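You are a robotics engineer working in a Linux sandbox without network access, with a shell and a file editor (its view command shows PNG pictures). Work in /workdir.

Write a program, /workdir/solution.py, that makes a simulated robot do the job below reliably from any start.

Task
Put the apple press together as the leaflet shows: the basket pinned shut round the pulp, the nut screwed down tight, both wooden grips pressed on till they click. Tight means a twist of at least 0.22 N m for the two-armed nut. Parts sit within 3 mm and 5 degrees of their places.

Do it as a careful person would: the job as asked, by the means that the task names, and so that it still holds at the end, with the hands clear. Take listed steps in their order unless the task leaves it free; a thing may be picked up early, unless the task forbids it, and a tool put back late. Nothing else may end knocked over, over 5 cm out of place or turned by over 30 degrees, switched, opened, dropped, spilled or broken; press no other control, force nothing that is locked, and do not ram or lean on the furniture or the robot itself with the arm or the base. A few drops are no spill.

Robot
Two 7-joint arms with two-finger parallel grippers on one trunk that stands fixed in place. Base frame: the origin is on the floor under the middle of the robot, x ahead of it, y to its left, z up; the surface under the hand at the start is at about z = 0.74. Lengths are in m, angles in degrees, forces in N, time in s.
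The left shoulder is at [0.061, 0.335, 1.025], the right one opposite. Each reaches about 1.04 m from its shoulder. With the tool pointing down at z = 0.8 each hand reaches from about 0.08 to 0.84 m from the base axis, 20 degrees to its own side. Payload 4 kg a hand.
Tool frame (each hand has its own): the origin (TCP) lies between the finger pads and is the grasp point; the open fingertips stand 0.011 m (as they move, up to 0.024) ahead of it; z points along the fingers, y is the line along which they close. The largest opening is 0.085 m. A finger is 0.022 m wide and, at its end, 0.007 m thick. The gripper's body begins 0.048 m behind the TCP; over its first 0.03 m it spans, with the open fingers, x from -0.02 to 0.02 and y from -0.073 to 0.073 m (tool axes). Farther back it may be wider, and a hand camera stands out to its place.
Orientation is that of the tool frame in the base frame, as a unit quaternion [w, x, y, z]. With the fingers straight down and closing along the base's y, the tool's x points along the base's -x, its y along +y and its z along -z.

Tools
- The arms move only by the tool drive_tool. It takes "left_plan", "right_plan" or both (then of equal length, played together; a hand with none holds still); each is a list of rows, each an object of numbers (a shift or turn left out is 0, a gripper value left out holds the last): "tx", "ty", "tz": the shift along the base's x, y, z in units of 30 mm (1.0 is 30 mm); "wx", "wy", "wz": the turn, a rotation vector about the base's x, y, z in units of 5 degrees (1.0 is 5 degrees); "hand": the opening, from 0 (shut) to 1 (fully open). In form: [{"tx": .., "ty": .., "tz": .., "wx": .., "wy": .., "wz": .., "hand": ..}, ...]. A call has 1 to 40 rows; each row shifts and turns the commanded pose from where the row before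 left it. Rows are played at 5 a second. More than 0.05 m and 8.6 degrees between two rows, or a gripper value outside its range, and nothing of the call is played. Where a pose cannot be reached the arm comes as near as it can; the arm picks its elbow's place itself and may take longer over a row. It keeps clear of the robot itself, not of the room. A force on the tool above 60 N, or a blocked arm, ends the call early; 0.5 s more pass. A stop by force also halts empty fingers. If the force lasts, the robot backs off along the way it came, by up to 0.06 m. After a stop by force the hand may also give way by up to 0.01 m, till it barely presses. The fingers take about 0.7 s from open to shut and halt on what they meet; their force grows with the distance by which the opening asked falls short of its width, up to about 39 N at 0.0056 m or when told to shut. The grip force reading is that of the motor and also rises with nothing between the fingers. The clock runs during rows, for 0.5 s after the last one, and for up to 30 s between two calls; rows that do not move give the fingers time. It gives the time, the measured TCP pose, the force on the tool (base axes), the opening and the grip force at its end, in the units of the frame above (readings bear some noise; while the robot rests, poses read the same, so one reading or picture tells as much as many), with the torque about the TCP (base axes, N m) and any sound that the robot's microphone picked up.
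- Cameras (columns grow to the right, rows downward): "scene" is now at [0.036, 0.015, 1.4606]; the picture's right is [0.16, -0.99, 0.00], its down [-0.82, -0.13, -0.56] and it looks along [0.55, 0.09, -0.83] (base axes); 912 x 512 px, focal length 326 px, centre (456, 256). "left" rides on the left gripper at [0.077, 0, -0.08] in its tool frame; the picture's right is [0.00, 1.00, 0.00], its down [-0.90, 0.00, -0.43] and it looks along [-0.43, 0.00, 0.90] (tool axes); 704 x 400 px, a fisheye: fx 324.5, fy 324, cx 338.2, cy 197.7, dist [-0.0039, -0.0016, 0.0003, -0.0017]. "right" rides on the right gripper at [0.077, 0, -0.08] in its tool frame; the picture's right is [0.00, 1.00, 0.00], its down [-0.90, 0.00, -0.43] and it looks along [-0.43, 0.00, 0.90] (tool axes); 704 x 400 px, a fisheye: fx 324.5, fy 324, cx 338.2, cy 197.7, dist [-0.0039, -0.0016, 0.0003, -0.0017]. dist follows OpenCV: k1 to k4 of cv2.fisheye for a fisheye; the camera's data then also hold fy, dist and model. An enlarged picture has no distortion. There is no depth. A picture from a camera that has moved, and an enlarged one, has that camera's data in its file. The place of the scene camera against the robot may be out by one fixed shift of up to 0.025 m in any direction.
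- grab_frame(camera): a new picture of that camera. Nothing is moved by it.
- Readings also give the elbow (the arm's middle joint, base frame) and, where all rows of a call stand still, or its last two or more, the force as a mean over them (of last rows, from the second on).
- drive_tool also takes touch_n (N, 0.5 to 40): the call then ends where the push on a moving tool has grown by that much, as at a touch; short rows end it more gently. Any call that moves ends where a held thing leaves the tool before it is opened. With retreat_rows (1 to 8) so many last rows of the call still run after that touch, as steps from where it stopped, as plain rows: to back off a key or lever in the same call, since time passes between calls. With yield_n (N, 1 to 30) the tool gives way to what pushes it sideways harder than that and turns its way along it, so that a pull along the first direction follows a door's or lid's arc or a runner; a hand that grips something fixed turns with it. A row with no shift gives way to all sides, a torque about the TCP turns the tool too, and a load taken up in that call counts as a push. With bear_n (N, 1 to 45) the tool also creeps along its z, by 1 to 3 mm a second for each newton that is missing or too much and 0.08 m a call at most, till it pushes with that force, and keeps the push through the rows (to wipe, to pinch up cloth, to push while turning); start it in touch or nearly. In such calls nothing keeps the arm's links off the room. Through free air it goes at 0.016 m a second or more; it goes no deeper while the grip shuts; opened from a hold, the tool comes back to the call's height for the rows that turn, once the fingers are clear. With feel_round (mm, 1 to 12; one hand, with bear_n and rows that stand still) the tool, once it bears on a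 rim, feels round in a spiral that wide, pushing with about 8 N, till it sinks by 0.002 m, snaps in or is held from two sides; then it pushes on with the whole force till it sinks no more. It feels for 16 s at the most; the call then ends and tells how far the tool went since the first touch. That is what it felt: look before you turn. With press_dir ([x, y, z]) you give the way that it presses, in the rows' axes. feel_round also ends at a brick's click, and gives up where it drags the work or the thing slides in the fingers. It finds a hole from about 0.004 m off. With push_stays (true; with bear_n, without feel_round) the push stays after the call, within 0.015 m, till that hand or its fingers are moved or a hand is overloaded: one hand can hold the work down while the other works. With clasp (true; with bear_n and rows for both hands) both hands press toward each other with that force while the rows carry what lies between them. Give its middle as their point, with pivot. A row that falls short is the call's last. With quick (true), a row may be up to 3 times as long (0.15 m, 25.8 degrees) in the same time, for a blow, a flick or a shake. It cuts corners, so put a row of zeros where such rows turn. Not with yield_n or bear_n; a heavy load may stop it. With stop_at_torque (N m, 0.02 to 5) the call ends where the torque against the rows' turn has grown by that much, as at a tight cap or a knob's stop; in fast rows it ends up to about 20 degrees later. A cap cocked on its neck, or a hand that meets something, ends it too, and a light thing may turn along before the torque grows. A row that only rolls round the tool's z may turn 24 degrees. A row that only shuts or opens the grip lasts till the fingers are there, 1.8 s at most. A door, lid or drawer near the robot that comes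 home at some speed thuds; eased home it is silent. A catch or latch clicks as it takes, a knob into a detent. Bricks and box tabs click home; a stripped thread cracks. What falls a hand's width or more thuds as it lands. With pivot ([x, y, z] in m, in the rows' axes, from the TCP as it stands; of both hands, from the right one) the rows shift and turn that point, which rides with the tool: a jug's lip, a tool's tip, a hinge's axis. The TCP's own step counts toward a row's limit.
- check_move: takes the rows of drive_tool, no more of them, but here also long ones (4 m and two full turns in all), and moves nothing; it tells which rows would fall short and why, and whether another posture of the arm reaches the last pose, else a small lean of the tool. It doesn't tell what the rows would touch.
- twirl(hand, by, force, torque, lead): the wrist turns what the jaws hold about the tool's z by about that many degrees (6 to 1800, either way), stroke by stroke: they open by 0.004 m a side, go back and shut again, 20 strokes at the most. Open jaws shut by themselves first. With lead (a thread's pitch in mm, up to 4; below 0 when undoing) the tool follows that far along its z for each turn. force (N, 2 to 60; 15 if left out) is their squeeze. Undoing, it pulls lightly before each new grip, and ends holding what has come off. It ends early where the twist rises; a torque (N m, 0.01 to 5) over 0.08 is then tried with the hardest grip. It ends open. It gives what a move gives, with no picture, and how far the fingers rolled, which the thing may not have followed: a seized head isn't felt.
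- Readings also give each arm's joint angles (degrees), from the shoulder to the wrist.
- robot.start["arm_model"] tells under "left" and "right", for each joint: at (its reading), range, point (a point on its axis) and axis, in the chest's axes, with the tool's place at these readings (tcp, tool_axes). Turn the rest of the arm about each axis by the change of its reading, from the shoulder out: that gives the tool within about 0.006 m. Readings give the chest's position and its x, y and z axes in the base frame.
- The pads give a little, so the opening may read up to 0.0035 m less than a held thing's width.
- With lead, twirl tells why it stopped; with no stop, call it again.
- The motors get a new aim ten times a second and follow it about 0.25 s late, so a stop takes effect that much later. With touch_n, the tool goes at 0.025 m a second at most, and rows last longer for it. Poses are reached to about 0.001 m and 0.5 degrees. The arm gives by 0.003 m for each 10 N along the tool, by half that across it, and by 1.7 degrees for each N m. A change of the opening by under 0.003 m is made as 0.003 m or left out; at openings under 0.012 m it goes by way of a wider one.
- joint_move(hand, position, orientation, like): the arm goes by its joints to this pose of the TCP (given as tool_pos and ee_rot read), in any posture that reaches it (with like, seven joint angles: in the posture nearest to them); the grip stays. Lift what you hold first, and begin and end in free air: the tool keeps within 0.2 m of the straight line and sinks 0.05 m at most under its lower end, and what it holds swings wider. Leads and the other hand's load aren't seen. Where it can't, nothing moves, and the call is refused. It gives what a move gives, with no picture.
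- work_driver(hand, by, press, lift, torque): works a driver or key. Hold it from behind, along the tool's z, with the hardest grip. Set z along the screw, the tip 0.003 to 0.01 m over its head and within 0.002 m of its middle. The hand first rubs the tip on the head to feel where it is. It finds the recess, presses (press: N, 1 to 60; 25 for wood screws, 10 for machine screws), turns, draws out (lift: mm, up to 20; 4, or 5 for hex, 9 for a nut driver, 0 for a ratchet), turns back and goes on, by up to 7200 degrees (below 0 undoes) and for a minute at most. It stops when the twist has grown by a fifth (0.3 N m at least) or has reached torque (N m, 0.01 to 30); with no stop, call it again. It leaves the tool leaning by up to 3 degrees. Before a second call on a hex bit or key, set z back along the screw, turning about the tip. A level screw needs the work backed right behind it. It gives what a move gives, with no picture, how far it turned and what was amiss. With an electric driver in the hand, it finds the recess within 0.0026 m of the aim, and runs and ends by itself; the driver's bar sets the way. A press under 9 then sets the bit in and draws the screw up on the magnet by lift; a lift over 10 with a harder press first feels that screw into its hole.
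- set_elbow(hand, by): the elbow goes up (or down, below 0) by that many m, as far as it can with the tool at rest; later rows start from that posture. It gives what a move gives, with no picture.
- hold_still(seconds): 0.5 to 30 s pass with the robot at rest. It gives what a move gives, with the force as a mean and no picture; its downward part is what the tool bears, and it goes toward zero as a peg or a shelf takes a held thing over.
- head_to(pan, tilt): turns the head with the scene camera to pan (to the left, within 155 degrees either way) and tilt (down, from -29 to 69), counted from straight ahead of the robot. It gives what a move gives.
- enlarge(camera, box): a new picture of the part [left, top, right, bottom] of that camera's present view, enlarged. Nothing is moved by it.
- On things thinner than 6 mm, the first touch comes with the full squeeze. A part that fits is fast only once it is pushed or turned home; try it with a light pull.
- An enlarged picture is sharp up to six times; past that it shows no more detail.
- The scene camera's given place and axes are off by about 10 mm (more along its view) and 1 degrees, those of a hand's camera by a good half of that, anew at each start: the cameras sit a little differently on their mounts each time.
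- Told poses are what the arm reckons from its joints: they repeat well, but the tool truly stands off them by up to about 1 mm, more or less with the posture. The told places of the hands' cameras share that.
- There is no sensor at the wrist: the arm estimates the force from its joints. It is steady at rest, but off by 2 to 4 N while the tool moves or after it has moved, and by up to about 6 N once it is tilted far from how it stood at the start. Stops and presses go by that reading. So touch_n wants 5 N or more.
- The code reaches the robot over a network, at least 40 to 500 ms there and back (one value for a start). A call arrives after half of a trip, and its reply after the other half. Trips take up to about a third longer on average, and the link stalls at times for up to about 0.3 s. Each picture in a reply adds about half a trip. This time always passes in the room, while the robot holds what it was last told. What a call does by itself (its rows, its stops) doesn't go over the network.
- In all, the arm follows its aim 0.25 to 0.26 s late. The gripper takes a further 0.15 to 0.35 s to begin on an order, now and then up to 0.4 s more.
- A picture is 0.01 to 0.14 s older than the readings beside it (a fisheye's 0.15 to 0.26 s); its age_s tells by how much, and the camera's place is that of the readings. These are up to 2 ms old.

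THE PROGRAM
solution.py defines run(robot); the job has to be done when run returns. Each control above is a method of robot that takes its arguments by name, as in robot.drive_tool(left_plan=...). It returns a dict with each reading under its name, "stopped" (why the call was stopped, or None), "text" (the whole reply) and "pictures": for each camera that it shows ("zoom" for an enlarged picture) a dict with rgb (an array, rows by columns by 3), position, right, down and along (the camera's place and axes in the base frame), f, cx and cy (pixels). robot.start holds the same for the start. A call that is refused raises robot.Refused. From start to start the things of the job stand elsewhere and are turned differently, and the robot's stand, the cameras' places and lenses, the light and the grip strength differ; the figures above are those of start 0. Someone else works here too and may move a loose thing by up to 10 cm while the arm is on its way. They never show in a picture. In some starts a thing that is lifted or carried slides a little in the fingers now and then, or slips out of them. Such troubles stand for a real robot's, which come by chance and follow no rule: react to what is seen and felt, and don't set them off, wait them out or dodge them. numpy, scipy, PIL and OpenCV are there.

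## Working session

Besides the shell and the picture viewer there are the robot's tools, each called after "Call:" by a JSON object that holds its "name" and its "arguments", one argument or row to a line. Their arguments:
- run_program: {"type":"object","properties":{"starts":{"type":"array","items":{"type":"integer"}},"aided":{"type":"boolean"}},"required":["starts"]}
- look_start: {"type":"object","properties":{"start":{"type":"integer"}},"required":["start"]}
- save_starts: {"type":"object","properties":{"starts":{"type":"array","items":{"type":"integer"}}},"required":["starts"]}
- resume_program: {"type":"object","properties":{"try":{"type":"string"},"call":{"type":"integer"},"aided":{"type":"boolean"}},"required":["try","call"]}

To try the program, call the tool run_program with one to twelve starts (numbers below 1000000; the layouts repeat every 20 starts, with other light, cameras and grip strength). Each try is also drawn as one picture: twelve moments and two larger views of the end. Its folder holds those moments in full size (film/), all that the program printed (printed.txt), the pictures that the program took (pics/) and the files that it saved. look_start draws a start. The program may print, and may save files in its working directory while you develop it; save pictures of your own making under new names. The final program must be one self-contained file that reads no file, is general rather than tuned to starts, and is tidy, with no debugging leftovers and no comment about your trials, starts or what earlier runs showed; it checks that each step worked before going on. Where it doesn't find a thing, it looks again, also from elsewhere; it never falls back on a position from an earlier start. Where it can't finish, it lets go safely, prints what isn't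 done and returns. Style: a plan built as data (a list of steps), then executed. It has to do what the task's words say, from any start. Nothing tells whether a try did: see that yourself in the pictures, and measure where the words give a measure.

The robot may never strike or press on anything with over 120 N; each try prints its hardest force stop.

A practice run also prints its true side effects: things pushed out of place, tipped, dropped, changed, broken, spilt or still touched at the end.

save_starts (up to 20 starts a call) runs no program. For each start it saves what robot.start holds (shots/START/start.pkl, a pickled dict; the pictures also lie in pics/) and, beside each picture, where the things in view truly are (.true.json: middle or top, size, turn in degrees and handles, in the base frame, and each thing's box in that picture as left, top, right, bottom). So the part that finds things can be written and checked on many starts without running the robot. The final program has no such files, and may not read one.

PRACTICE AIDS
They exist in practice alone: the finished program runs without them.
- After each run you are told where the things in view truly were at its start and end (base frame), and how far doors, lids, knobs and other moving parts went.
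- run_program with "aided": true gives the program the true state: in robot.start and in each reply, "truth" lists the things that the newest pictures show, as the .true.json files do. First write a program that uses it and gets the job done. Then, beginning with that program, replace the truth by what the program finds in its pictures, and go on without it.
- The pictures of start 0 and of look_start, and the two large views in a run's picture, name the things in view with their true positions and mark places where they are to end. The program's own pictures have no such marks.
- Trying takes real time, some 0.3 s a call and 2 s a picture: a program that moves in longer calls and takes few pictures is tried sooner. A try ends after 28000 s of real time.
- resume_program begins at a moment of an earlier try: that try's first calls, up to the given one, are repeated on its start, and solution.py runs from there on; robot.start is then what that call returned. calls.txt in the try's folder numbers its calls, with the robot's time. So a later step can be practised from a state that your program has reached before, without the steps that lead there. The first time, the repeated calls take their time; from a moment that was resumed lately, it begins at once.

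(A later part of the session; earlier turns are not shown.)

```bash
cd /workdir; cat dev/p4_job.py
```

```text
# ---------------------------------------------------------------------------------------- parts

ROUND, ACROSS = range(0, 360, 15), (-90, 90)


def resting(shape, turn=(0, 0, 0), yaws=ROUND, lift=0):
    """Poses of a turned shape on the table, with its middle over the origin."""
    frame = pose(turn=turn) @ pose(-shape.middle)
    return [pose((TABLE + lift * MM - shape.lowest(frame)) * Z, yaw * Z) @ frame for yaw in yaws]


@dataclass
class Grasp:
    """The tool's pose in a part's frame, the part's width between the fingers, and how little it is liked."""
    tool: np.ndarray
    width: float
    cost: float


def pinches(width, *styles, yaws=ROUND, place=np.eye(4), cost=0):
    """Grasps of a width (mm) about the z axis of place.

    A style is (pitch, how far the fingertips reach past that axis, their height), in degrees and mm.
    """
    return [Grasp(backed(place @ at(0, 0, 0, yaw) @ at(-past * np.sign(pitch), 0, height) @ pointing(0, pitch),
                         fingertip(width * MM)), width * MM, cost + abs(pitch) / 100 + 0.5 * (pitch < 0))
            for pitch, past, height in styles for yaw in yaws]


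def both_ways(*styles):
    return [(side * pitch, past, height) for pitch, past, height in styles for side in (1, -1)]


@dataclass
class Kind:
    """What parts of one sort have in common.

    margin: half the width of its slimmest telling feature, in mm. proof: the quality of fit that tells it from
    other things. rests: its upright poses on the table; falls: lists of those it may take after a fall.
    grasps serve to put it on the press, aids only to set it straight. turns: yaws that serve as well on the press.
    """
    shape: Shape
    margin: float
    proof: float
    rests: list
    falls: list = ()
    grasps: list = ()
    aids: list = ()
    turns: list = (0,)


def half_kind(shape):
    staves = {angle: at(0, 0, 0, angle) @ at(60.2, 0, 0) for angle in (0, -40, 40, -60, 60, -80, 80)}
    by_the_top = [grasp for stave in staves.values()
                  for grasp in pinches(9, (0, 0, 68), *both_ways((45, 4, 70)), yaws=ACROSS, place=stave, cost=1)]
    by_an_edge = [grasp for angle in (-80, 80)
                  for grasp in pinches(9, *both_ways((90, 7, 30)), yaws=ACROSS, place=staves[angle], cost=1)]
    return Kind(shape, 4, 0.65, resting(shape, yaws=range(0, 360, 6)),
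                [resting(shape, side * 90 * Y, range(0, 360, 6)) for side in (1, -1)],
                pinches(9, *both_ways((25, 4, 68)), yaws=ACROSS, place=staves[0]), by_the_top + by_an_edge)


def ring_kind(shape, margin, width, tips):
    return Kind(shape, margin, 0.72, resting(shape, yaws=[0]), [resting(shape, 90 * Y)],
                pinches(width, (0, 0, tips)),
                pinches(width, *both_ways((25, 4, 6), (45, 8, 9), (90, 10, 5)))
                + pinches(width, *both_ways((45, -1, 9)), cost=2) + pinches(width - 2, *both_ways((45, -9, 9)), cost=4),
                ROUND)


def lengthwise(length, radius):
    """Grasps of a lying rod by its two ends."""
    styles = (0, 0, 1 - radius), *both_ways((30, 2, 6.5 - radius), (50, 2, 9.5 - radius))
    return pinches(length, *styles, yaws=ACROSS, place=pose(length / 2 * MM * Z, -90 * Y), cost=1.5)


HOLDER_KIND = Kind(HOLDER, 4, 0.75, resting(HOLDER, yaws=range(0, 90, 10)))
PIN_KIND = Kind(PIN, 2.5, 0.72, [], [resting(PIN, 90 * Y), resting(PIN, 180 * Y, [0])],
                pinches(15, (0, 0, 35))
                + pinches(15, *both_ways((30, -3, 40.5), (45, -1.3, 38.2), (60, 1, 36.5)), cost=1),
                pinches(15, *both_ways((90, 6.5, 43), (135, 0, 45.5))) + lengthwise(54, 7.5)
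                + pinches(6, *both_ways((90, 4, 16), (130, 0, 18)), cost=2), ROUND)
SPACER_KIND = ring_kind(SPACER, 3, 50, 1.5)
GRIP_KIND = Kind(GRIP, 3, 0.62, resting(GRIP, yaws=[0]), [resting(GRIP, 90 * Y), resting(GRIP, 180 * Y, [0])],
                 pinches(24, (0, 0, 12), (25, 3, 16))
                 + pinches(24, *both_ways((30, 0.5, 25.5), (45, 2.2, 23.2), (60, 4.5, 21.5)), cost=1),
                 pinches(24, *both_ways((90, 10.5, 28), (135, 2.2, 31.8))) + lengthwise(42, 11), ROUND)
NUT_KIND = Kind(NUT, 3, 0.58, resting(NUT, yaws=range(0, 180, 6)), [resting(NUT, 90 * X, range(0, 360, 6))],
                pinches(31, (0, 0, 4), yaws=(0, 180)),
                pinches(31, *both_ways((25, 4, 7)), yaws=(0, 180))
                + [grasp for end in (-53, 53) for grasp in
                   pinches(8, *both_ways((45, 0, 28), (90, 6, 32)), yaws=ACROSS, place=at(end, 0, 0), cost=1)], ROUND)
KINDS = {
    "pan": Kind(PAN, 6, 0.5, resting(PAN, yaws=[0], lift=24)),
    "leaflet": Kind(LEAFLET, 10, 0.4, resting(LEAFLET, yaws=range(-40, 41, 4))),
    "black-eyed half": half_kind(BLACK_HALF),
    "red-eyed half": half_kind(RED_HALF),
    "disc": Kind(DISC, 5, 0.7, resting(DISC, yaws=[0]), [], pinches(40, (25, 3, 19)),
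                 pinches(40, (0, 0, 19), *both_ways((40, 5, 22))), ROUND),
    "first holder": HOLDER_KIND, "second holder": HOLDER_KIND,
    "first pin": PIN_KIND, "second pin": PIN_KIND,
    "nut": NUT_KIND,
    "first spacer": SPACER_KIND, "second spacer": SPACER_KIND,
    "washer": ring_kind(WASHER, 2.5, 38, 1),
    "first grip": GRIP_KIND, "second grip": GRIP_KIND,
}
LOOKALIKES = {BLACK_HALF: RED_HALF, RED_HALF: BLACK_HALF}


@dataclass(eq=False)
class Part:
    """frame is where it was last seen, known tells whether that still holds, fitted whether it is on the press."""
    name: str
    kind: Kind
    frame: np.ndarray = None
    known: bool = False
    fitted: bool = False

    @property
    def shape(self):
        return self.kind.shape

    @property
    def middle(self):
        return carry(self.frame, self.shape.middle)


@dataclass
class Seat:
    """Where a part belongs, in the frame of a base part, and how much higher it may come to rest."""
    base: str
    place: np.ndarray
    slack: float = 4 * MM


# ---------------------------------------------------------------------------------------- bench

OVERLOOKS = np.array([(0.5, 0.1), (0.5, 0.4), (0.48, -0.18), (0.66, 0.1), (0.35, 0.25), (0.35, -0.05),
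                      (0.62, -0.32), (0.62, 0.5), (0.36, 0.52), (0.38, -0.38)])
PARKED = {"left": pose((0.42, 0.6, 1.12)) @ pointing(210), "right": pose((0.46, -0.48, 1.12)) @ pointing(160)}
NUDGES = [(0, 0), (0, 0), (1.2, 0), (-1.2, 0), (0, 1.2), (0, -1.2), (1.8, 1.8), (-1.8, -1.8), (1.8, -1.8), (-1.8, 1.8)]
TAKING, LEAVING = 0.02, 0.012  # how much wider than a part the fingers open


def leeway(frame):
    """How far a fit may shift (mm) and turn a part from a pose at which it rests."""
    return (10, 10, 0.3, 0, 0, 10) if tilt(frame) < 1 and frame[2, 3] < TABLE + 5 * MM else (6, 6, 1.5, 4, 4, 10)


def outline(view, part, frame):
    """How well the colours in a picture agree with the outline of a part at this pose."""
    return contrast(view, part.shape, frame, grid(), 0.7 * part.kind.margin * MM)[0]


def best_fit(fits, lead=0):
    """The fit of the highest quality; the first one has so much of a lead."""
    first, *others = fits
    return max([first, *others], key=lambda fit: fit.quality + lead * (fit is first))


class Bench:
    """The robot's two hands, of which one works at a time, and what it knows of the things on the table."""

    def __init__(self, robot):
        readings = dict(robot.start)
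        self.hands = {side: Hand(robot, side, readings) for side in SHOULDERS}
        self.hand = None
        self.parts = {name: Part(name, kind) for name, kind in KINDS.items()}
        self.pan = self.parts["pan"]
        self.setbacks = 0
        self.misses = []
        self.chance = np.random.default_rng(0)

    def scenery(self, left_out=None):
        return [(part.shape, part.frame) for part in self.parts.values() if part.known and part is not left_out]

    def whim(self):
        """A small random cost that makes a choice come out differently after a setback."""
        return min(self.setbacks, 3) * 0.3 * self.chance.random()

    # Moving about

    def travel(self, goal, hovering=False):
        """Goes to a pose through free air, or with hovering to the lowest free pose over it.

        A load stays low over the table and rises only just before the press.
        """
        hand = self.hand
        room, body, start = Room(self.scenery(hand.load)), hand.body, hand.tool
        margin, step = (0.018, 0.02) if hand.load else (0.03, 0.035)
        goal = room.clear(goal, body, margin) if hovering else goal
        low, high = sorted((start[2, 3], goal[2, 3]))

        def free_height(tool):
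            if hand.load:
                tool = levelled(tool, high if apart(tool, self.pan.frame) < 0.17 else low)
            else:
                tool = levelled(tool, max(tool[2, 3], min(high, 0.9)))
            roomy = room.clear(tool, body, margin)
            return (roomy if hand.strain(roomy) < 4 else room.clear(tool, body, 0.01))[2, 3]

        poses = hand.path(start, goal, step)
        heights = np.array([start[2, 3], *map(free_height, poses), goal[2, 3]])
        heights = np.minimum(np.maximum.accumulate(heights), np.maximum.accumulate(heights[::-1])[::-1])
        hand.move(*(levelled(tool, heights[i:i + 3].max()) for i, tool in enumerate(poses)), goal, step=step)

    def park(self):
        """Takes the hand out of the way; by its joints if the arm is twisted, or stuck high over the table."""
        if hand := self.hand:
            try:
                self.travel(PARKED[hand.side])
                if not hand.twisted:
                    return
            except Trouble:
                hand.move(levelled(hand.tool, max(hand.tool[2, 3], 1.05)))
            hand.jump(PARKED[hand.side])

    def use(self, hand):
        """Gives the work to a hand, untwisted and with the other one out of its way."""
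        if hand is not self.hand:
            self.hand = next(other for other in self.hands.values() if other is not hand)
            self.park()
            self.hand = hand
        if hand.twisted:
            self.park()
        return hand

    def nearer_hand(self, point):
        return self.hands["left" if point[1] > MIDLINE else "right"]

    def overlook(self, spot):
        """A wide picture of the table from over a spot."""
        hand = self.use(self.nearer_hand(spot))
        self.travel(camera_over(spot, 1.18, hand.easy_yaw(spot), 14))
        hand.spread(WIDEST)
        return hand.look(np.append(spot, TABLE), 0.3)

    # Finding things

    def look_at(self, part, frame):
        return self.hand.look(carry(frame, part.shape.middle), 1.2 * part.shape.radius + 0.012)

    def fit(self, views, part, start, spread, **options):
        return refine(views, part.shape, start, spread, blockers=self.scenery(part), **options)

    def is_taken(self, part, frame):
        """Whether a part at this pose would lie in another thing that is known."""
        points = carry(frame, part.shape.cloud)
        low, high = points[:, 2].min() + 4 * MM, points[:, 2].max() - MM
        for shape, place in self.scenery(part):
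            other = carry(place, shape.cloud)
            tree = cKDTree(other[(low < other[:, 2]) & (other[:, 2] < high), :2])
            if np.mean(tree.query(points[:, :2])[0] < 5 * MM) > 0.4:
                return True
        return False

    def exposure(self, part, frame, eye):
        """The share of a part at this pose that no other thing hides from an eye."""
        points = carry(frame, some(part.shape.cloud, 80))
        hidden = [shape.hides(carry(inverse(place), eye), carry(inverse(place), points))
                  for shape, place in self.scenery(part)]
        return 1 - np.any(hidden, 0).mean()

    def evidence(self, view, part, fit, doubt=0):
        """How well a picture bears out a fit; 0 if it shows too little of the part or something else explains it."""
        in_view, in_all = (len(visible_edges(view, part.shape, fit.frame, 300, blockers).points)
                           for blockers in ([view.fingers, *self.scenery(part)], ()))
        lookalike = LOOKALIKES.get(part.shape)
        rivals = [other for other in self.parts.values() if other.shape is lookalike and not other.known]
        own, *others = (outline(view, candidate, fit.frame) for candidate in (part, *rivals))
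        shown = fit.quality > part.kind.proof - doubt and in_view > (0.4 - doubt) * in_all
        return fit.quality * own * (shown and own > max([0.15, *others]))

    def accept(self, view, part, fit):
        part.known = self.evidence(view, part, fit) > 0
        part.frame = fit.frame if part.known else part.frame
        return part.known

    def recognise(self, views, part, frame, postures):
        """Fits a part that is at about this pose, or there in another posture."""
        there, margin = pose(carry(frame, part.shape.middle) * (1, 1, 0)), part.kind.margin * MM
        starts = [search(views[0], part.shape, [there @ rest for rest in rests], grid(0.012, margin / 2), margin)[0][1]
                  for rests in postures]
        return best_fit(self.fit(views, part, start, leeway(start)) for start in (frame, *starts))

    def sight(self, part, frame, postures):
        view = self.look_at(part, frame)
        return view, part, self.recognise([view], part, frame, postures)

    def inspect(self, part, frame, postures):
        """Looks from two sides whether a part is at about this pose; it may lean on something or lie on top of it."""
        middle, views = carry(frame, part.shape.middle), []
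        hand = self.use(self.nearer_hand(middle))
        tools = {side: min((camera_on(middle, 0.2 + part.shape.radius, pose(turn=25 * toward(side)) @ pointing(yaw, 18))
                            for yaw in ROUND), key=hand.strain) for side in range(0, 360, 30)}
        costs = {side: hand.strain(tool) - 5 * self.exposure(part, frame, (tool @ CAMERA)[:3, 3]) + self.whim()
                 for side, tool in tools.items()}
        pairs = [pair for pair in combinations(costs, 2) if abs(wrap(pair[0] - pair[1])) >= 90]
        for side in sorted(min(pairs, key=lambda pair: costs[pair[0]] + costs[pair[1]]), key=costs.get):
            self.travel(tools[side], hovering=True)
            views.append(self.look_at(part, frame))
        fit = self.recognise(views, part, frame, postures)
        if fit.quality < 0.9:
            turns = [0 * Z] + [angle * toward(side) for angle in (20, 40) for side in range(0, 360, 45)]
            leaning = [self.fit(views, part, pivoted(fit.frame, carry(fit.frame, part.shape.middle), turn),
                                (8, 8, 8, 15, 15, 15), reach=8 * MM) for turn in turns]
            fit = best_fit([fit, *leaning], lead=0.04)
        return not self.is_taken(part, fit.frame) and any(self.accept(view, part, fit) for view in views)

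    def spot(self, view, part, around, fallen):
        """Searches a wide picture round a point of the table, and looks closely at the likeliest places."""
        pins = [frame for shape, frame in self.scenery() if shape is PIN]
< truncated lines 315-432 >
...f.whim() + self.cost(hand, room, part.frame, grasp, TAKING)
                for goal, extra in goals:
                    if taking + extra < least:
                        cost = taking + extra + self.cost(hand, room, goal, grasp, LEAVING)
                        best, least = ((hand, grasp), cost) if cost < least else (best, least)
        return best

    def best_goal(self, goals):
        """Of some goals for the load, given as (pose, cost), the one that suits the hand best."""
        hand = self.hand
        room, grasp = Room(self.scenery(hand.load)), Grasp(inverse(hand.hold), round(hand.opening, 3), 0)
        return min(goals, key=lambda goal: (goal[1] + self.cost(hand, room, goal[0], grasp, LEAVING),
                                            hand.strain(goal[0] @ grasp.tool) - 5 * (goal[0] @ grasp.tool)[2, 3]))[0]

    def seat_goals(self, part, seat):
        return [(self.seat_pose(seat) @ at(0, 0, 0, yaw), 0) for yaw in part.kind.turns]

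    def table_goals(self, part):
        """Poses for a part on a free spot of the table; it is best upright, or else with its top toward the robot.

        Chance decides among those that are about as good, so that a part isn't set down awkwardly time after time.
        """
        others = cKDTree(np.concatenate([carry(frame, shape.cloud)[:, :2] for shape, frame in self.scenery(part)]))
        spots = np.array([(x, y) for x in np.arange(0.52, 0.63, 0.02) for y in np.arange(-0.3, 0.5, 0.02)])
        merits = np.minimum(others.query(spots)[0] - part.shape.radius, 0.07)
        spot = spots[np.argmax(merits - 0.1 * np.linalg.norm(spots - part.middle[:2], axis=1))]
        postures = sum(part.kind.falls, part.kind.rests or [pose(TABLE * Z)])
        rests = [rest @ at(0, 0, 0, yaw) for rest in postures for yaw in part.kind.turns]
        return [(pose((*spot, 0)) @ rest, angle_between(rest[:3, 2], 2 * Z - X) / 6 + 0.5 * self.chance.random())
                for rest in rests if abs(part.shape.lowest(rest) - TABLE) < MM]

    def fetch(self, part, seat):
        """Takes a part up in a way that serves at its seat. One that lies badly for this is first set straight."""
        for _ in range(3):
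            if not part.known:
                self.find_again(part)
            if choice := self.plan(part, part.kind.grasps, self.seat_goals(part, seat)):
                return self.pick(part, *choice)
            choice = self.plan(part, [*part.kind.grasps, *part.kind.aids], self.table_goals(part))
            if not choice:
                break
            self.pick(part, *choice)
            self.set_down()
        part.known = False
        raise Trouble(f"the fingers can't get at the {part.name}")

    def pick(self, part, hand, grasp):
        self.use(hand).spread(grasp.width + TAKING)
        expected = part.frame
        self.travel(backed(expected @ grasp.tool, 0.07))
        view = self.look_at(part, expected)
        if not self.accept(view, part, self.fit([view], part, expected, leeway(expected))):
            raise Trouble(f"the {part.name} isn't where it was")
        goal = part.frame @ grasp.tool
        goal = raised(goal, max(-headroom(goal, grasp.width), 0))
        hand.move(backed(goal, 0.05))
        if hand.feel(goal, 5 * MM) < 3 * MM:
            hand.spread(0)
            if abs(hand.opening - grasp.width) < 4 * MM:
                hand.load, hand.hold = part, inverse(hand.tool) @ part.frame
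                if self.see_load():
                    return self.lift()
            hand.spread(grasp.width + TAKING)
        part.known = False
        self.misses.append(goal)
        hand.move(backed(hand.tool, 0.07))
        raise Trouble(f"the fingers missed the {part.name}")

    def lift(self):
        """Lifts the load a little. One that has rolled under the pan is first drawn out from there."""
        hand, shift = self.hand, 2 * MM * Z
        points = carry(hand.load.frame, hand.load.shape.cloud)
        low = points[points[:, 2] < TABLE + 0.026]
        pan = cKDTree(carry(self.pan.frame, PAN.cloud)[:, :2])
        while len(low) and pan.query((low + shift)[:, :2])[0].min() < 6 * MM:
            shift += 5 * MM * toward(bearing(hand.load.middle - self.pan.frame[:3, 3]))
        hand.move(pose(shift) @ hand.tool, raised(pose(shift) @ hand.tool, 0.013), step=0.005)

    def see_load(self):
        """Measures how the part lies in the fingers, where it may have slid. Tells whether it was seen there."""
        hand, part = self.hand, self.hand.load
        view = hand.look(part.middle, 1.15 * part.shape.radius + 0.005)
        fit = self.fit([view], part, part.frame, (1.5, 0.5, 3, 1, 2, 1.5), axes=hand.tool, reach=3 * MM)
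        if fit.quality < 0.8:
            slid = [self.fit([view], part, raised(part.frame, drop * MM), (3, 1, 3, 2, 6, 2), axes=hand.tool)
                    for drop in (4, 0, -4, -8, -12)]
            slid = [other for other in slid if part.shape.lowest(other.frame) > TABLE - 2 * MM]
            fit = best_fit([fit, *slid], lead=0.05)
        if fit.quality > 0.5:
            part.frame, hand.hold = fit.frame, inverse(hand.tool) @ fit.frame
        return fit.quality > 0.5

    def see_work(self, base):
        """Measures the load and the part that it goes on from one viewpoint, so that the camera's errors cancel."""
        view = self.see_press()
        if base is not self.pan:
            fit = self.fit([view], base, base.frame, (2, 2, 1, 0, 0, 2))
            base.frame = fit.frame if fit.quality > 0.5 else base.frame
        if not self.see_load():
            raise Trouble(f"the {self.hand.load.name} has shifted in the fingers")

    def lower(self, seat):
        """Brings the load over its seat and feels it down; where it lands high, it is tried again a little aside."""
        hand, part, base = self.hand, self.hand.load, self.parts[seat.base]
        place = inverse(base.frame) @ self.best_goal(self.seat_goals(part, seat))
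        self.travel(base.frame @ place @ inverse(hand.hold), hovering=True)
        for count, (x, y) in enumerate(NUDGES):
            self.see_work(base)
            goal = base.frame @ at(x, y, 0) @ place @ inverse(hand.hold)
            hand.move(levelled(goal, hand.tool[2, 3]))
            hand.feel(raised(goal, -4 * MM), force=min(6 + count, 10))
            self.see_load()
            error = inverse(base.frame @ place) @ part.frame
            if error[2, 3] < seat.slack and np.linalg.norm(error[:2, 3]) < 4 * MM:
                return
            hand.move(raised(hand.tool, 8 * MM))
        raise Trouble(f"the {part.name} doesn't go down onto its seat")

    def let_go(self):
        self.hand.spread(self.hand.opening + LEAVING)
        self.hand.move(backed(self.hand.tool, 0.04))

    def set_down(self):
        """Puts the load, if there is one, on a free spot of the table, or else straight down if the arm stays stuck."""
        hand = self.hand
        if hand and (part := self.use(hand).load):
            goal = self.best_goal(self.table_goals(part)) @ inverse(hand.hold)
            try:
                self.travel(goal, hovering=True)
            except Trouble:
                if self.setbacks < 4 or not hand.load:
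                    raise
                goal = levelled(hand.tool, TABLE)
            hand.feel(raised(goal, -4 * MM))
            self.let_go()
            part.known = False


# ---------------------------------------------------------------------------------------- steps

STIRS = pinches(42, (0, 0, 5), yaws=(0, 180))
PLAY = 48  # how far the fingers turn from there before they meet the nut's arms
FIRM, HARD = 0.33, 0.47  # N m; the nut is tight at 0.22, and the torque reading is rough


def find_pan(bench):
    pan = bench.pan
    for spot in OVERLOOKS:
        view = bench.overlook(spot)
        score, frame = search(view, PAN, [pose((*spot, TABLE))], grid(0.2, 8 * MM), 6 * MM)[0]
        if score > 0.4:
            pan.frame, pan.known = locate_pan([view], frame, 0.015), True
            return
    raise Trouble("the pan is nowhere to be seen")


def calibrate(bench, side):
    """Learns how a hand's camera sits on its mount, from views of the pan from several sides."""
    if bench.setbacks:
        find_pan(bench)
    hand, pan, views = bench.use(bench.hands[side]), bench.pan, []
    middle = carry(pan.frame, 0.08 * Z)
    yaw = hand.easy_yaw(middle)
    for turn in (-100, -40, 40, 100):
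        tool = pose(turn=15 * toward(yaw + 90)) @ pointing(yaw + turn + 30 * bench.whim())
        bench.travel(camera_on(middle, 0.27, tool), hovering=True)
        views.append(hand.look(middle, 0.14))
    start = locate_pan(views, pan.frame, 0.03)
    fit = best_fit(refine(views, PAN, start, (10, 10, 0.3, 0, 0, 3), reach=reach * MM, mount_spread=(6, 6, 12, 1, 1, 1))
                   for reach in (12, 20, 28))
    if fit.quality < 0.62:
        raise Trouble(f"the pictures of the {side} camera don't agree on the pan")
    pan.frame, hand.mount = levelled(fit.frame, TABLE), hand.mount @ fit.change


def find_parts(bench):
    """Finds what stands on the table. A part that is missed here is searched for again when its turn comes."""
    bench.find([bench.parts["leaflet"]], np.roll(OVERLOOKS, -3, 0)[:4])
    bench.find([part for part in bench.parts.values() if part.name != "leaflet"], np.roll(OVERLOOKS, -1, 0))


def set_on(bench, name, seat):
    """Puts a part on its seat. One that was lost right over it may have dropped into place."""
    part = bench.parts[name]
    lost_there = not part.known and part.frame is not None and apart(part.frame, bench.seat_pose(seat)) < 0.03
    if lost_there and bench.sits(part, seat):
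        return
    bench.fetch(part, seat)
    bench.lower(seat)
    bench.let_go()
    part.known = False
    if not bench.sits(part, seat):
        raise Trouble(f"the {name} doesn't sit on its seat")


def stir(hand, nut, by, step):
    """Sets the open fingers on both sides of the nut's hub and pushes its arms round by up to so much.

    Gives the torque that stopped the stroke, or 0 if it ran to its end.
    """
    start = max((nut.frame @ grasp.tool for grasp in STIRS), key=lambda tool: wrap(hand.wrist(tool) + 50))
    hand.spread(STIRS[0].width)
    hand.move(levelled(start, hand.tool[2, 3]), raised(start, 0.02))
    if hand.feel(start, 4 * MM) > 3 * MM:
        hand.move(raised(start, 0.04))
        raise Trouble("the fingers don't get in beside the nut's arms")
    by, turned, unloaded = np.clip(hand.wrist(start) + 110 - PLAY, 30, by), -PLAY, hand.torque
    for _ in range(4):  # a stop before the fingers meet the arms is a false one
        ran = hand.roll(turned - by, step, stop_at_torque=FIRM)
        turned = wrap(lean_and_yaw(start)[1] - lean_and_yaw(hand.tool)[1] - 120) + 120 - PLAY
        if turned > -6:
            break
    torque = 0 if ran else max(hand.torque - unloaded, FIRM)
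    nut.frame = nut.frame @ at(0, 0, -turned / 180, -max(turned, 0))
    hand.roll(8)
    hand.move(raised(hand.tool, 0.03))
    return torque


def screw_down(bench, height):
    """Turns the nut down half a turn at a stroke, until it meets a hard torque, or a firm one three times running."""
    nut, pan = bench.parts["nut"], bench.pan
    hand = bench.use(min(bench.hands.values(), key=lambda hand: min(hand.strain(nut.frame @ g.tool) for g in STIRS)))
    view, stops, tight = bench.view_press(), 0, False
    for _ in range(36):
        fit = bench.see_upright(view, nut, nut.frame)
        if fit.quality < 0.5:
            raise Trouble("the nut can't be made out")
        place = inverse(pan.frame) @ fit.frame
        over = max(place[2, 3] / MM - height, 0)
        nut.frame = pan.frame @ at(0, 0, height + over * (not tight), bearing(place[:3, 0]))
        if tight and over > 3:
            raise Trouble("the nut jams before it is down")
        if tight:
            return
        torque = stir(hand, nut, 30, 2.5) if stops else stir(hand, nut, 180, 6)
        stops = stops + 1 if torque else 0
        tight = torque > HARD or stops == 3
        view = bench.view_press() if tight else bench.see_press()
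    raise Trouble("the nut doesn't get tight")


def press_home(bench, name, seat):
    """Presses on a grip with the shut fingertips until it snaps onto its stud."""
    room = Room(bench.scenery(bench.parts[name]))
    options = [(hand, push) for hand in bench.hands.values() for push in pinches(0, (0, 0, 42))]
    hand, push = min(options, key=lambda option: bench.cost(option[0], room, bench.seat_pose(seat), option[1], 0))
    bench.use(hand).spread(0)
    goal, snaps = bench.seat_pose(seat) @ push.tool, hand.snaps
    bench.travel(raised(goal, seat.slack + 0.008))
    for force in (18, 24, 30):
        hand.feel(raised(goal, -0.012), 1.5 * MM, force)
        hand.move(raised(hand.tool, 0.015))
        if hand.snaps > snaps:
            return
    raise Trouble(f"the {name} doesn't click")


STUDS = [Seat("nut", at(end, 0, 20), slack=12 * MM) for end in (53, -53)]
PLAN = [
    ("find the pan", find_pan, ()),
    ("calibrate the right camera", calibrate, ("right",)),
    ("calibrate the left camera", calibrate, ("left",)),
    ("find the parts", find_parts, ()),
    ("set the black-eyed half at the back", set_on, ("black-eyed half", Seat("pan", at(-1, 0, 30, 180)))),
    ("set the red-eyed half at the spout", set_on, ("red-eyed half", Seat("pan", at(1, 0, 30)))),
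    ("pin one side of the basket", set_on, ("first pin", Seat("pan", at(0.5, 80, 71)))),
    ("pin the other side of the basket", set_on, ("second pin", Seat("pan", at(0.5, -80, 71)))),
    ("lay the disc on the pulp", set_on, ("disc", Seat("pan", at(0, 0, 90)))),
    ("put on the first spacer", set_on, ("first spacer", Seat("pan", at(0, 0, 122)))),
    ("put on the second spacer", set_on, ("second spacer", Seat("pan", at(0, 0, 137)))),
    ("put on the washer", set_on, ("washer", Seat("pan", at(0, 0, 152)))),
    ("set the nut on the thread", set_on, ("nut", Seat("pan", at(0, 0, 172)))),
    ("screw the nut down tight", screw_down, (160,)),
    ("set the first grip on its stud", set_on, ("first grip", STUDS[0])),
    ("press the first grip home", press_home, ("first grip", STUDS[0])),
    ("set the second grip on its stud", set_on, ("second grip", STUDS[1])),
    ("press the second grip home", press_home, ("second grip", STUDS[1])),
]


def attempt(bench, action, *arguments):
    """Tries an action a few times, each time with empty hands. Tells whether it succeeded."""
    for bench.setbacks in range(6):
        try:
            bench.set_down()
            action(bench, *arguments)
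            return True
        except Trouble as trouble:
            print(f"Setback: {trouble}.")
    return False


def run(robot):
    bench, steps = Bench(robot), list(PLAN)
    while steps and attempt(bench, steps[0][1], *steps[0][2]):
        steps.pop(0)
    attempt(bench, Bench.park)
    print("Not done: " + "; ".join(title for title, _, _ in steps) + "." if steps else "The press is put together.")
```

```bash
cd /workdir; cp dev/final_v1.py solution.py; sed -n 310,436p dev/p4_job.py
```

```text
        return not self.is_taken(part, fit.frame) and any(self.accept(view, part, fit) for view in views)

    def spot(self, view, part, around, fallen):
        """Searches a wide picture round a point of the table, and looks closely at the likeliest places."""
        pins = [frame for shape, frame in self.scenery() if shape is PIN]
        sockets = [frame @ at(0, 0, 4) for shape, frame in self.scenery() if shape is HOLDER and part.shape is PIN
                   and view.shows(frame[:3, 3]) and all(apart(frame, pin) > 0.01 for pin in pins)]
        if any(self.accept(*self.sight(part, socket, [])) for socket in sockets):
            return True
        postures = [rests for rests in (part.kind.rests, *part.kind.falls * fallen) if rests]
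        frames = [pose((*around, 0)) @ rest for rests in postures for rest in rests]
        margin = part.kind.margin * MM
        places = [frame for score, frame in search(view, part.shape, frames, grid(0.2, 1.3 * margin), margin)[:12]
                  if score > 0.22 and not self.is_taken(part, frame) and self.exposure(part, frame, view.eye) > 0.25]
        sightings = (self.sight(part, frame, postures) for frame in places[:8])
        sightings = (sighting for sighting in sightings if not self.is_taken(part, sighting[2].frame))
        if not fallen:
            return any(self.accept(*sighting) for sighting in sightings)
        hints = [(self.evidence(*sighting, doubt=0.15), sighting[2].frame) for sighting in sightings]
        hints.sort(key=lambda hint: -hint[0])
        return any(self.inspect(part, frame, postures) for evidence, frame in hints[:2] if evidence)

    def find(self, parts, spots, fallen=False):
        """Looks down on one spot of the table after another until all these parts are known."""
        for spot in spots:
            if all(part.known for part in parts):
                return
            view = self.overlook(spot)
            for part in parts:
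                if not part.known:
                    self.spot(view, part, spot, fallen)

    def find_again(self, part):
        """Searches for a part that has moved or fallen, in widening circles from where it was.

        A pin may have gone with its holder, or stand in one that hasn't been found yet.
        """
        last = self.pan.middle[:2] if part.frame is None else np.clip(part.middle[:2], (0.32, -0.42), (0.68, 0.55))
        holders = [other for other in self.parts.values() if other.shape is HOLDER and part.shape is PIN]
        for holder in holders:
            holder.known = holder.known and np.linalg.norm(holder.middle[:2] - last) > 0.02
        for spot in (last, *sorted(OVERLOOKS, key=lambda spot: np.linalg.norm(spot - last))):
            self.find([*holders, part], [spot], fallen=True)
            if part.known:
                return
        raise Trouble(f"the {part.name} is nowhere to be seen")

    def move_pan(self, frame):
        change = frame @ inverse(self.pan.frame)
        for part in self.parts.values():
            if part.fitted or part is self.pan:
                part.frame = change @ part.frame

    def see_press(self):
        """Looks at the press from where the hand is, and brings its pose up to date.

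        Once the nut is on, the pan's turn no longer matters and is left as it is: the nut's own is measured.
        """
        pan, last = self.pan, self.pan.frame
        for _ in range(2):
            view = self.hand.look(carry(pan.frame, 0.08 * Z), 0.13)
            fit = self.fit([view], pan, pan.frame, (4, 4, 0, 0, 0, 0 if self.parts["nut"].fitted else 2))
            if fit.quality > pan.kind.proof:
                self.move_pan(fit.frame)
                return view
            self.move_pan(locate_pan([self.hand.look(last[:3, 3], 0.25)], last, 0.12))
        self.move_pan(last)
        raise Trouble("the pan isn't where it was")

    def view_press(self):
        """Brings the camera over the press, turning the hand no more than is needed, and looks through open fingers."""
        hand = self.hand
        yaw = lean_and_yaw(hand.tool)[1]
        tools = {turn: camera_over(self.pan.frame[:3, 3], 1.11, yaw + turn, 20) for turn in range(-180, 180, 15)}
        self.travel(tools[min(tools, key=lambda turn: hand.strain(tools[turn]) + abs(turn) / 200 + self.whim())])
        hand.spread(WIDEST)
        return self.see_press()

    def see_upright(self, view, part, frame):
        """Fits a part that stands on the press at about this pose, however it is turned."""
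        turned = [frame @ at(0, 0, 0, yaw) for yaw in part.kind.turns]
        likeliest = search(view, part.shape, turned, grid(), part.kind.margin * MM)[0][1]
        return best_fit(self.fit([view], part, start, (3, 3, 2, 2, 2, 8)) for start in (frame, likeliest))

    def seat_pose(self, seat):
        return self.parts[seat.base].frame @ seat.place

    def sits(self, part, seat):
        """Looks whether a part sits on its seat; if it does, it counts as a part of the press from then on."""
        view, place = self.view_press(), self.seat_pose(seat)
        yaw = bearing((inverse(place) @ part.frame)[:3, 0]) if len(part.kind.turns) > 1 else 0
        place = place @ at(0, 0, 0, yaw)
        fit = best_fit((self.see_upright(view, part, raised(place, lift * MM)) for lift in (0, 8, 16)), lead=0.06)
        part.known = fit.quality > 0.6 and outline(view, part, fit.frame) > 0.1
        if not part.known:
            return False
        error = inverse(place) @ fit.frame
        part.fitted = apart(place, fit.frame) < 4 * MM and error[2, 3] < seat.slack + 2 * MM and tilt(error) < 5
        part.frame = fit.frame
        return part.fitted

    # Handling things

    def cost(self, hand, room, frame, grasp, wider):
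        """How hard it is to have a hand at a grasp of a part at this pose; infinite where it can't be done."""
        tool = frame @ grasp.tool
        strain = hand.strain(raised(tool, 0.05)) if tool[2, 2] < 0.2 else np.inf
        if strain > 2:
            return np.inf
        return strain + 5 * abs(tool[2, 1]) + room.crowding(tool, grasp.width, grasp.width + wider)

    def is_hopeless(self, tool):
        """Whether the fingers have twice missed a part at this place, coming from this side."""
        return sum(np.linalg.norm((tool - miss)[:3, 3]) < 0.01 and angle_between(tool[:3, 2], miss[:3, 2]) < 10
                   for miss in self.misses) > 1

    def plan(self, part, grasps, goals):
        """The best hand and grasp to take a part to one of some goals, given as (pose, cost); None if there is none."""
        room, best, least = Room(self.scenery(part)), None, np.inf
        grasps = [grasp for grasp in grasps if not self.is_hopeless(part.frame @ grasp.tool)]
        for hand in self.hands.values():
            for grasp in grasps:
                taking = grasp.cost + self.whim() + self.cost(hand, room, part.frame, grasp, TAKING)
                for goal, extra in goals:
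                    if taking + extra < least:
                        cost = taking + extra + self.cost(hand, room, goal, grasp, LEAVING)
                        best, least = ((hand, grasp), cost) if cost < least else (best, least)
```

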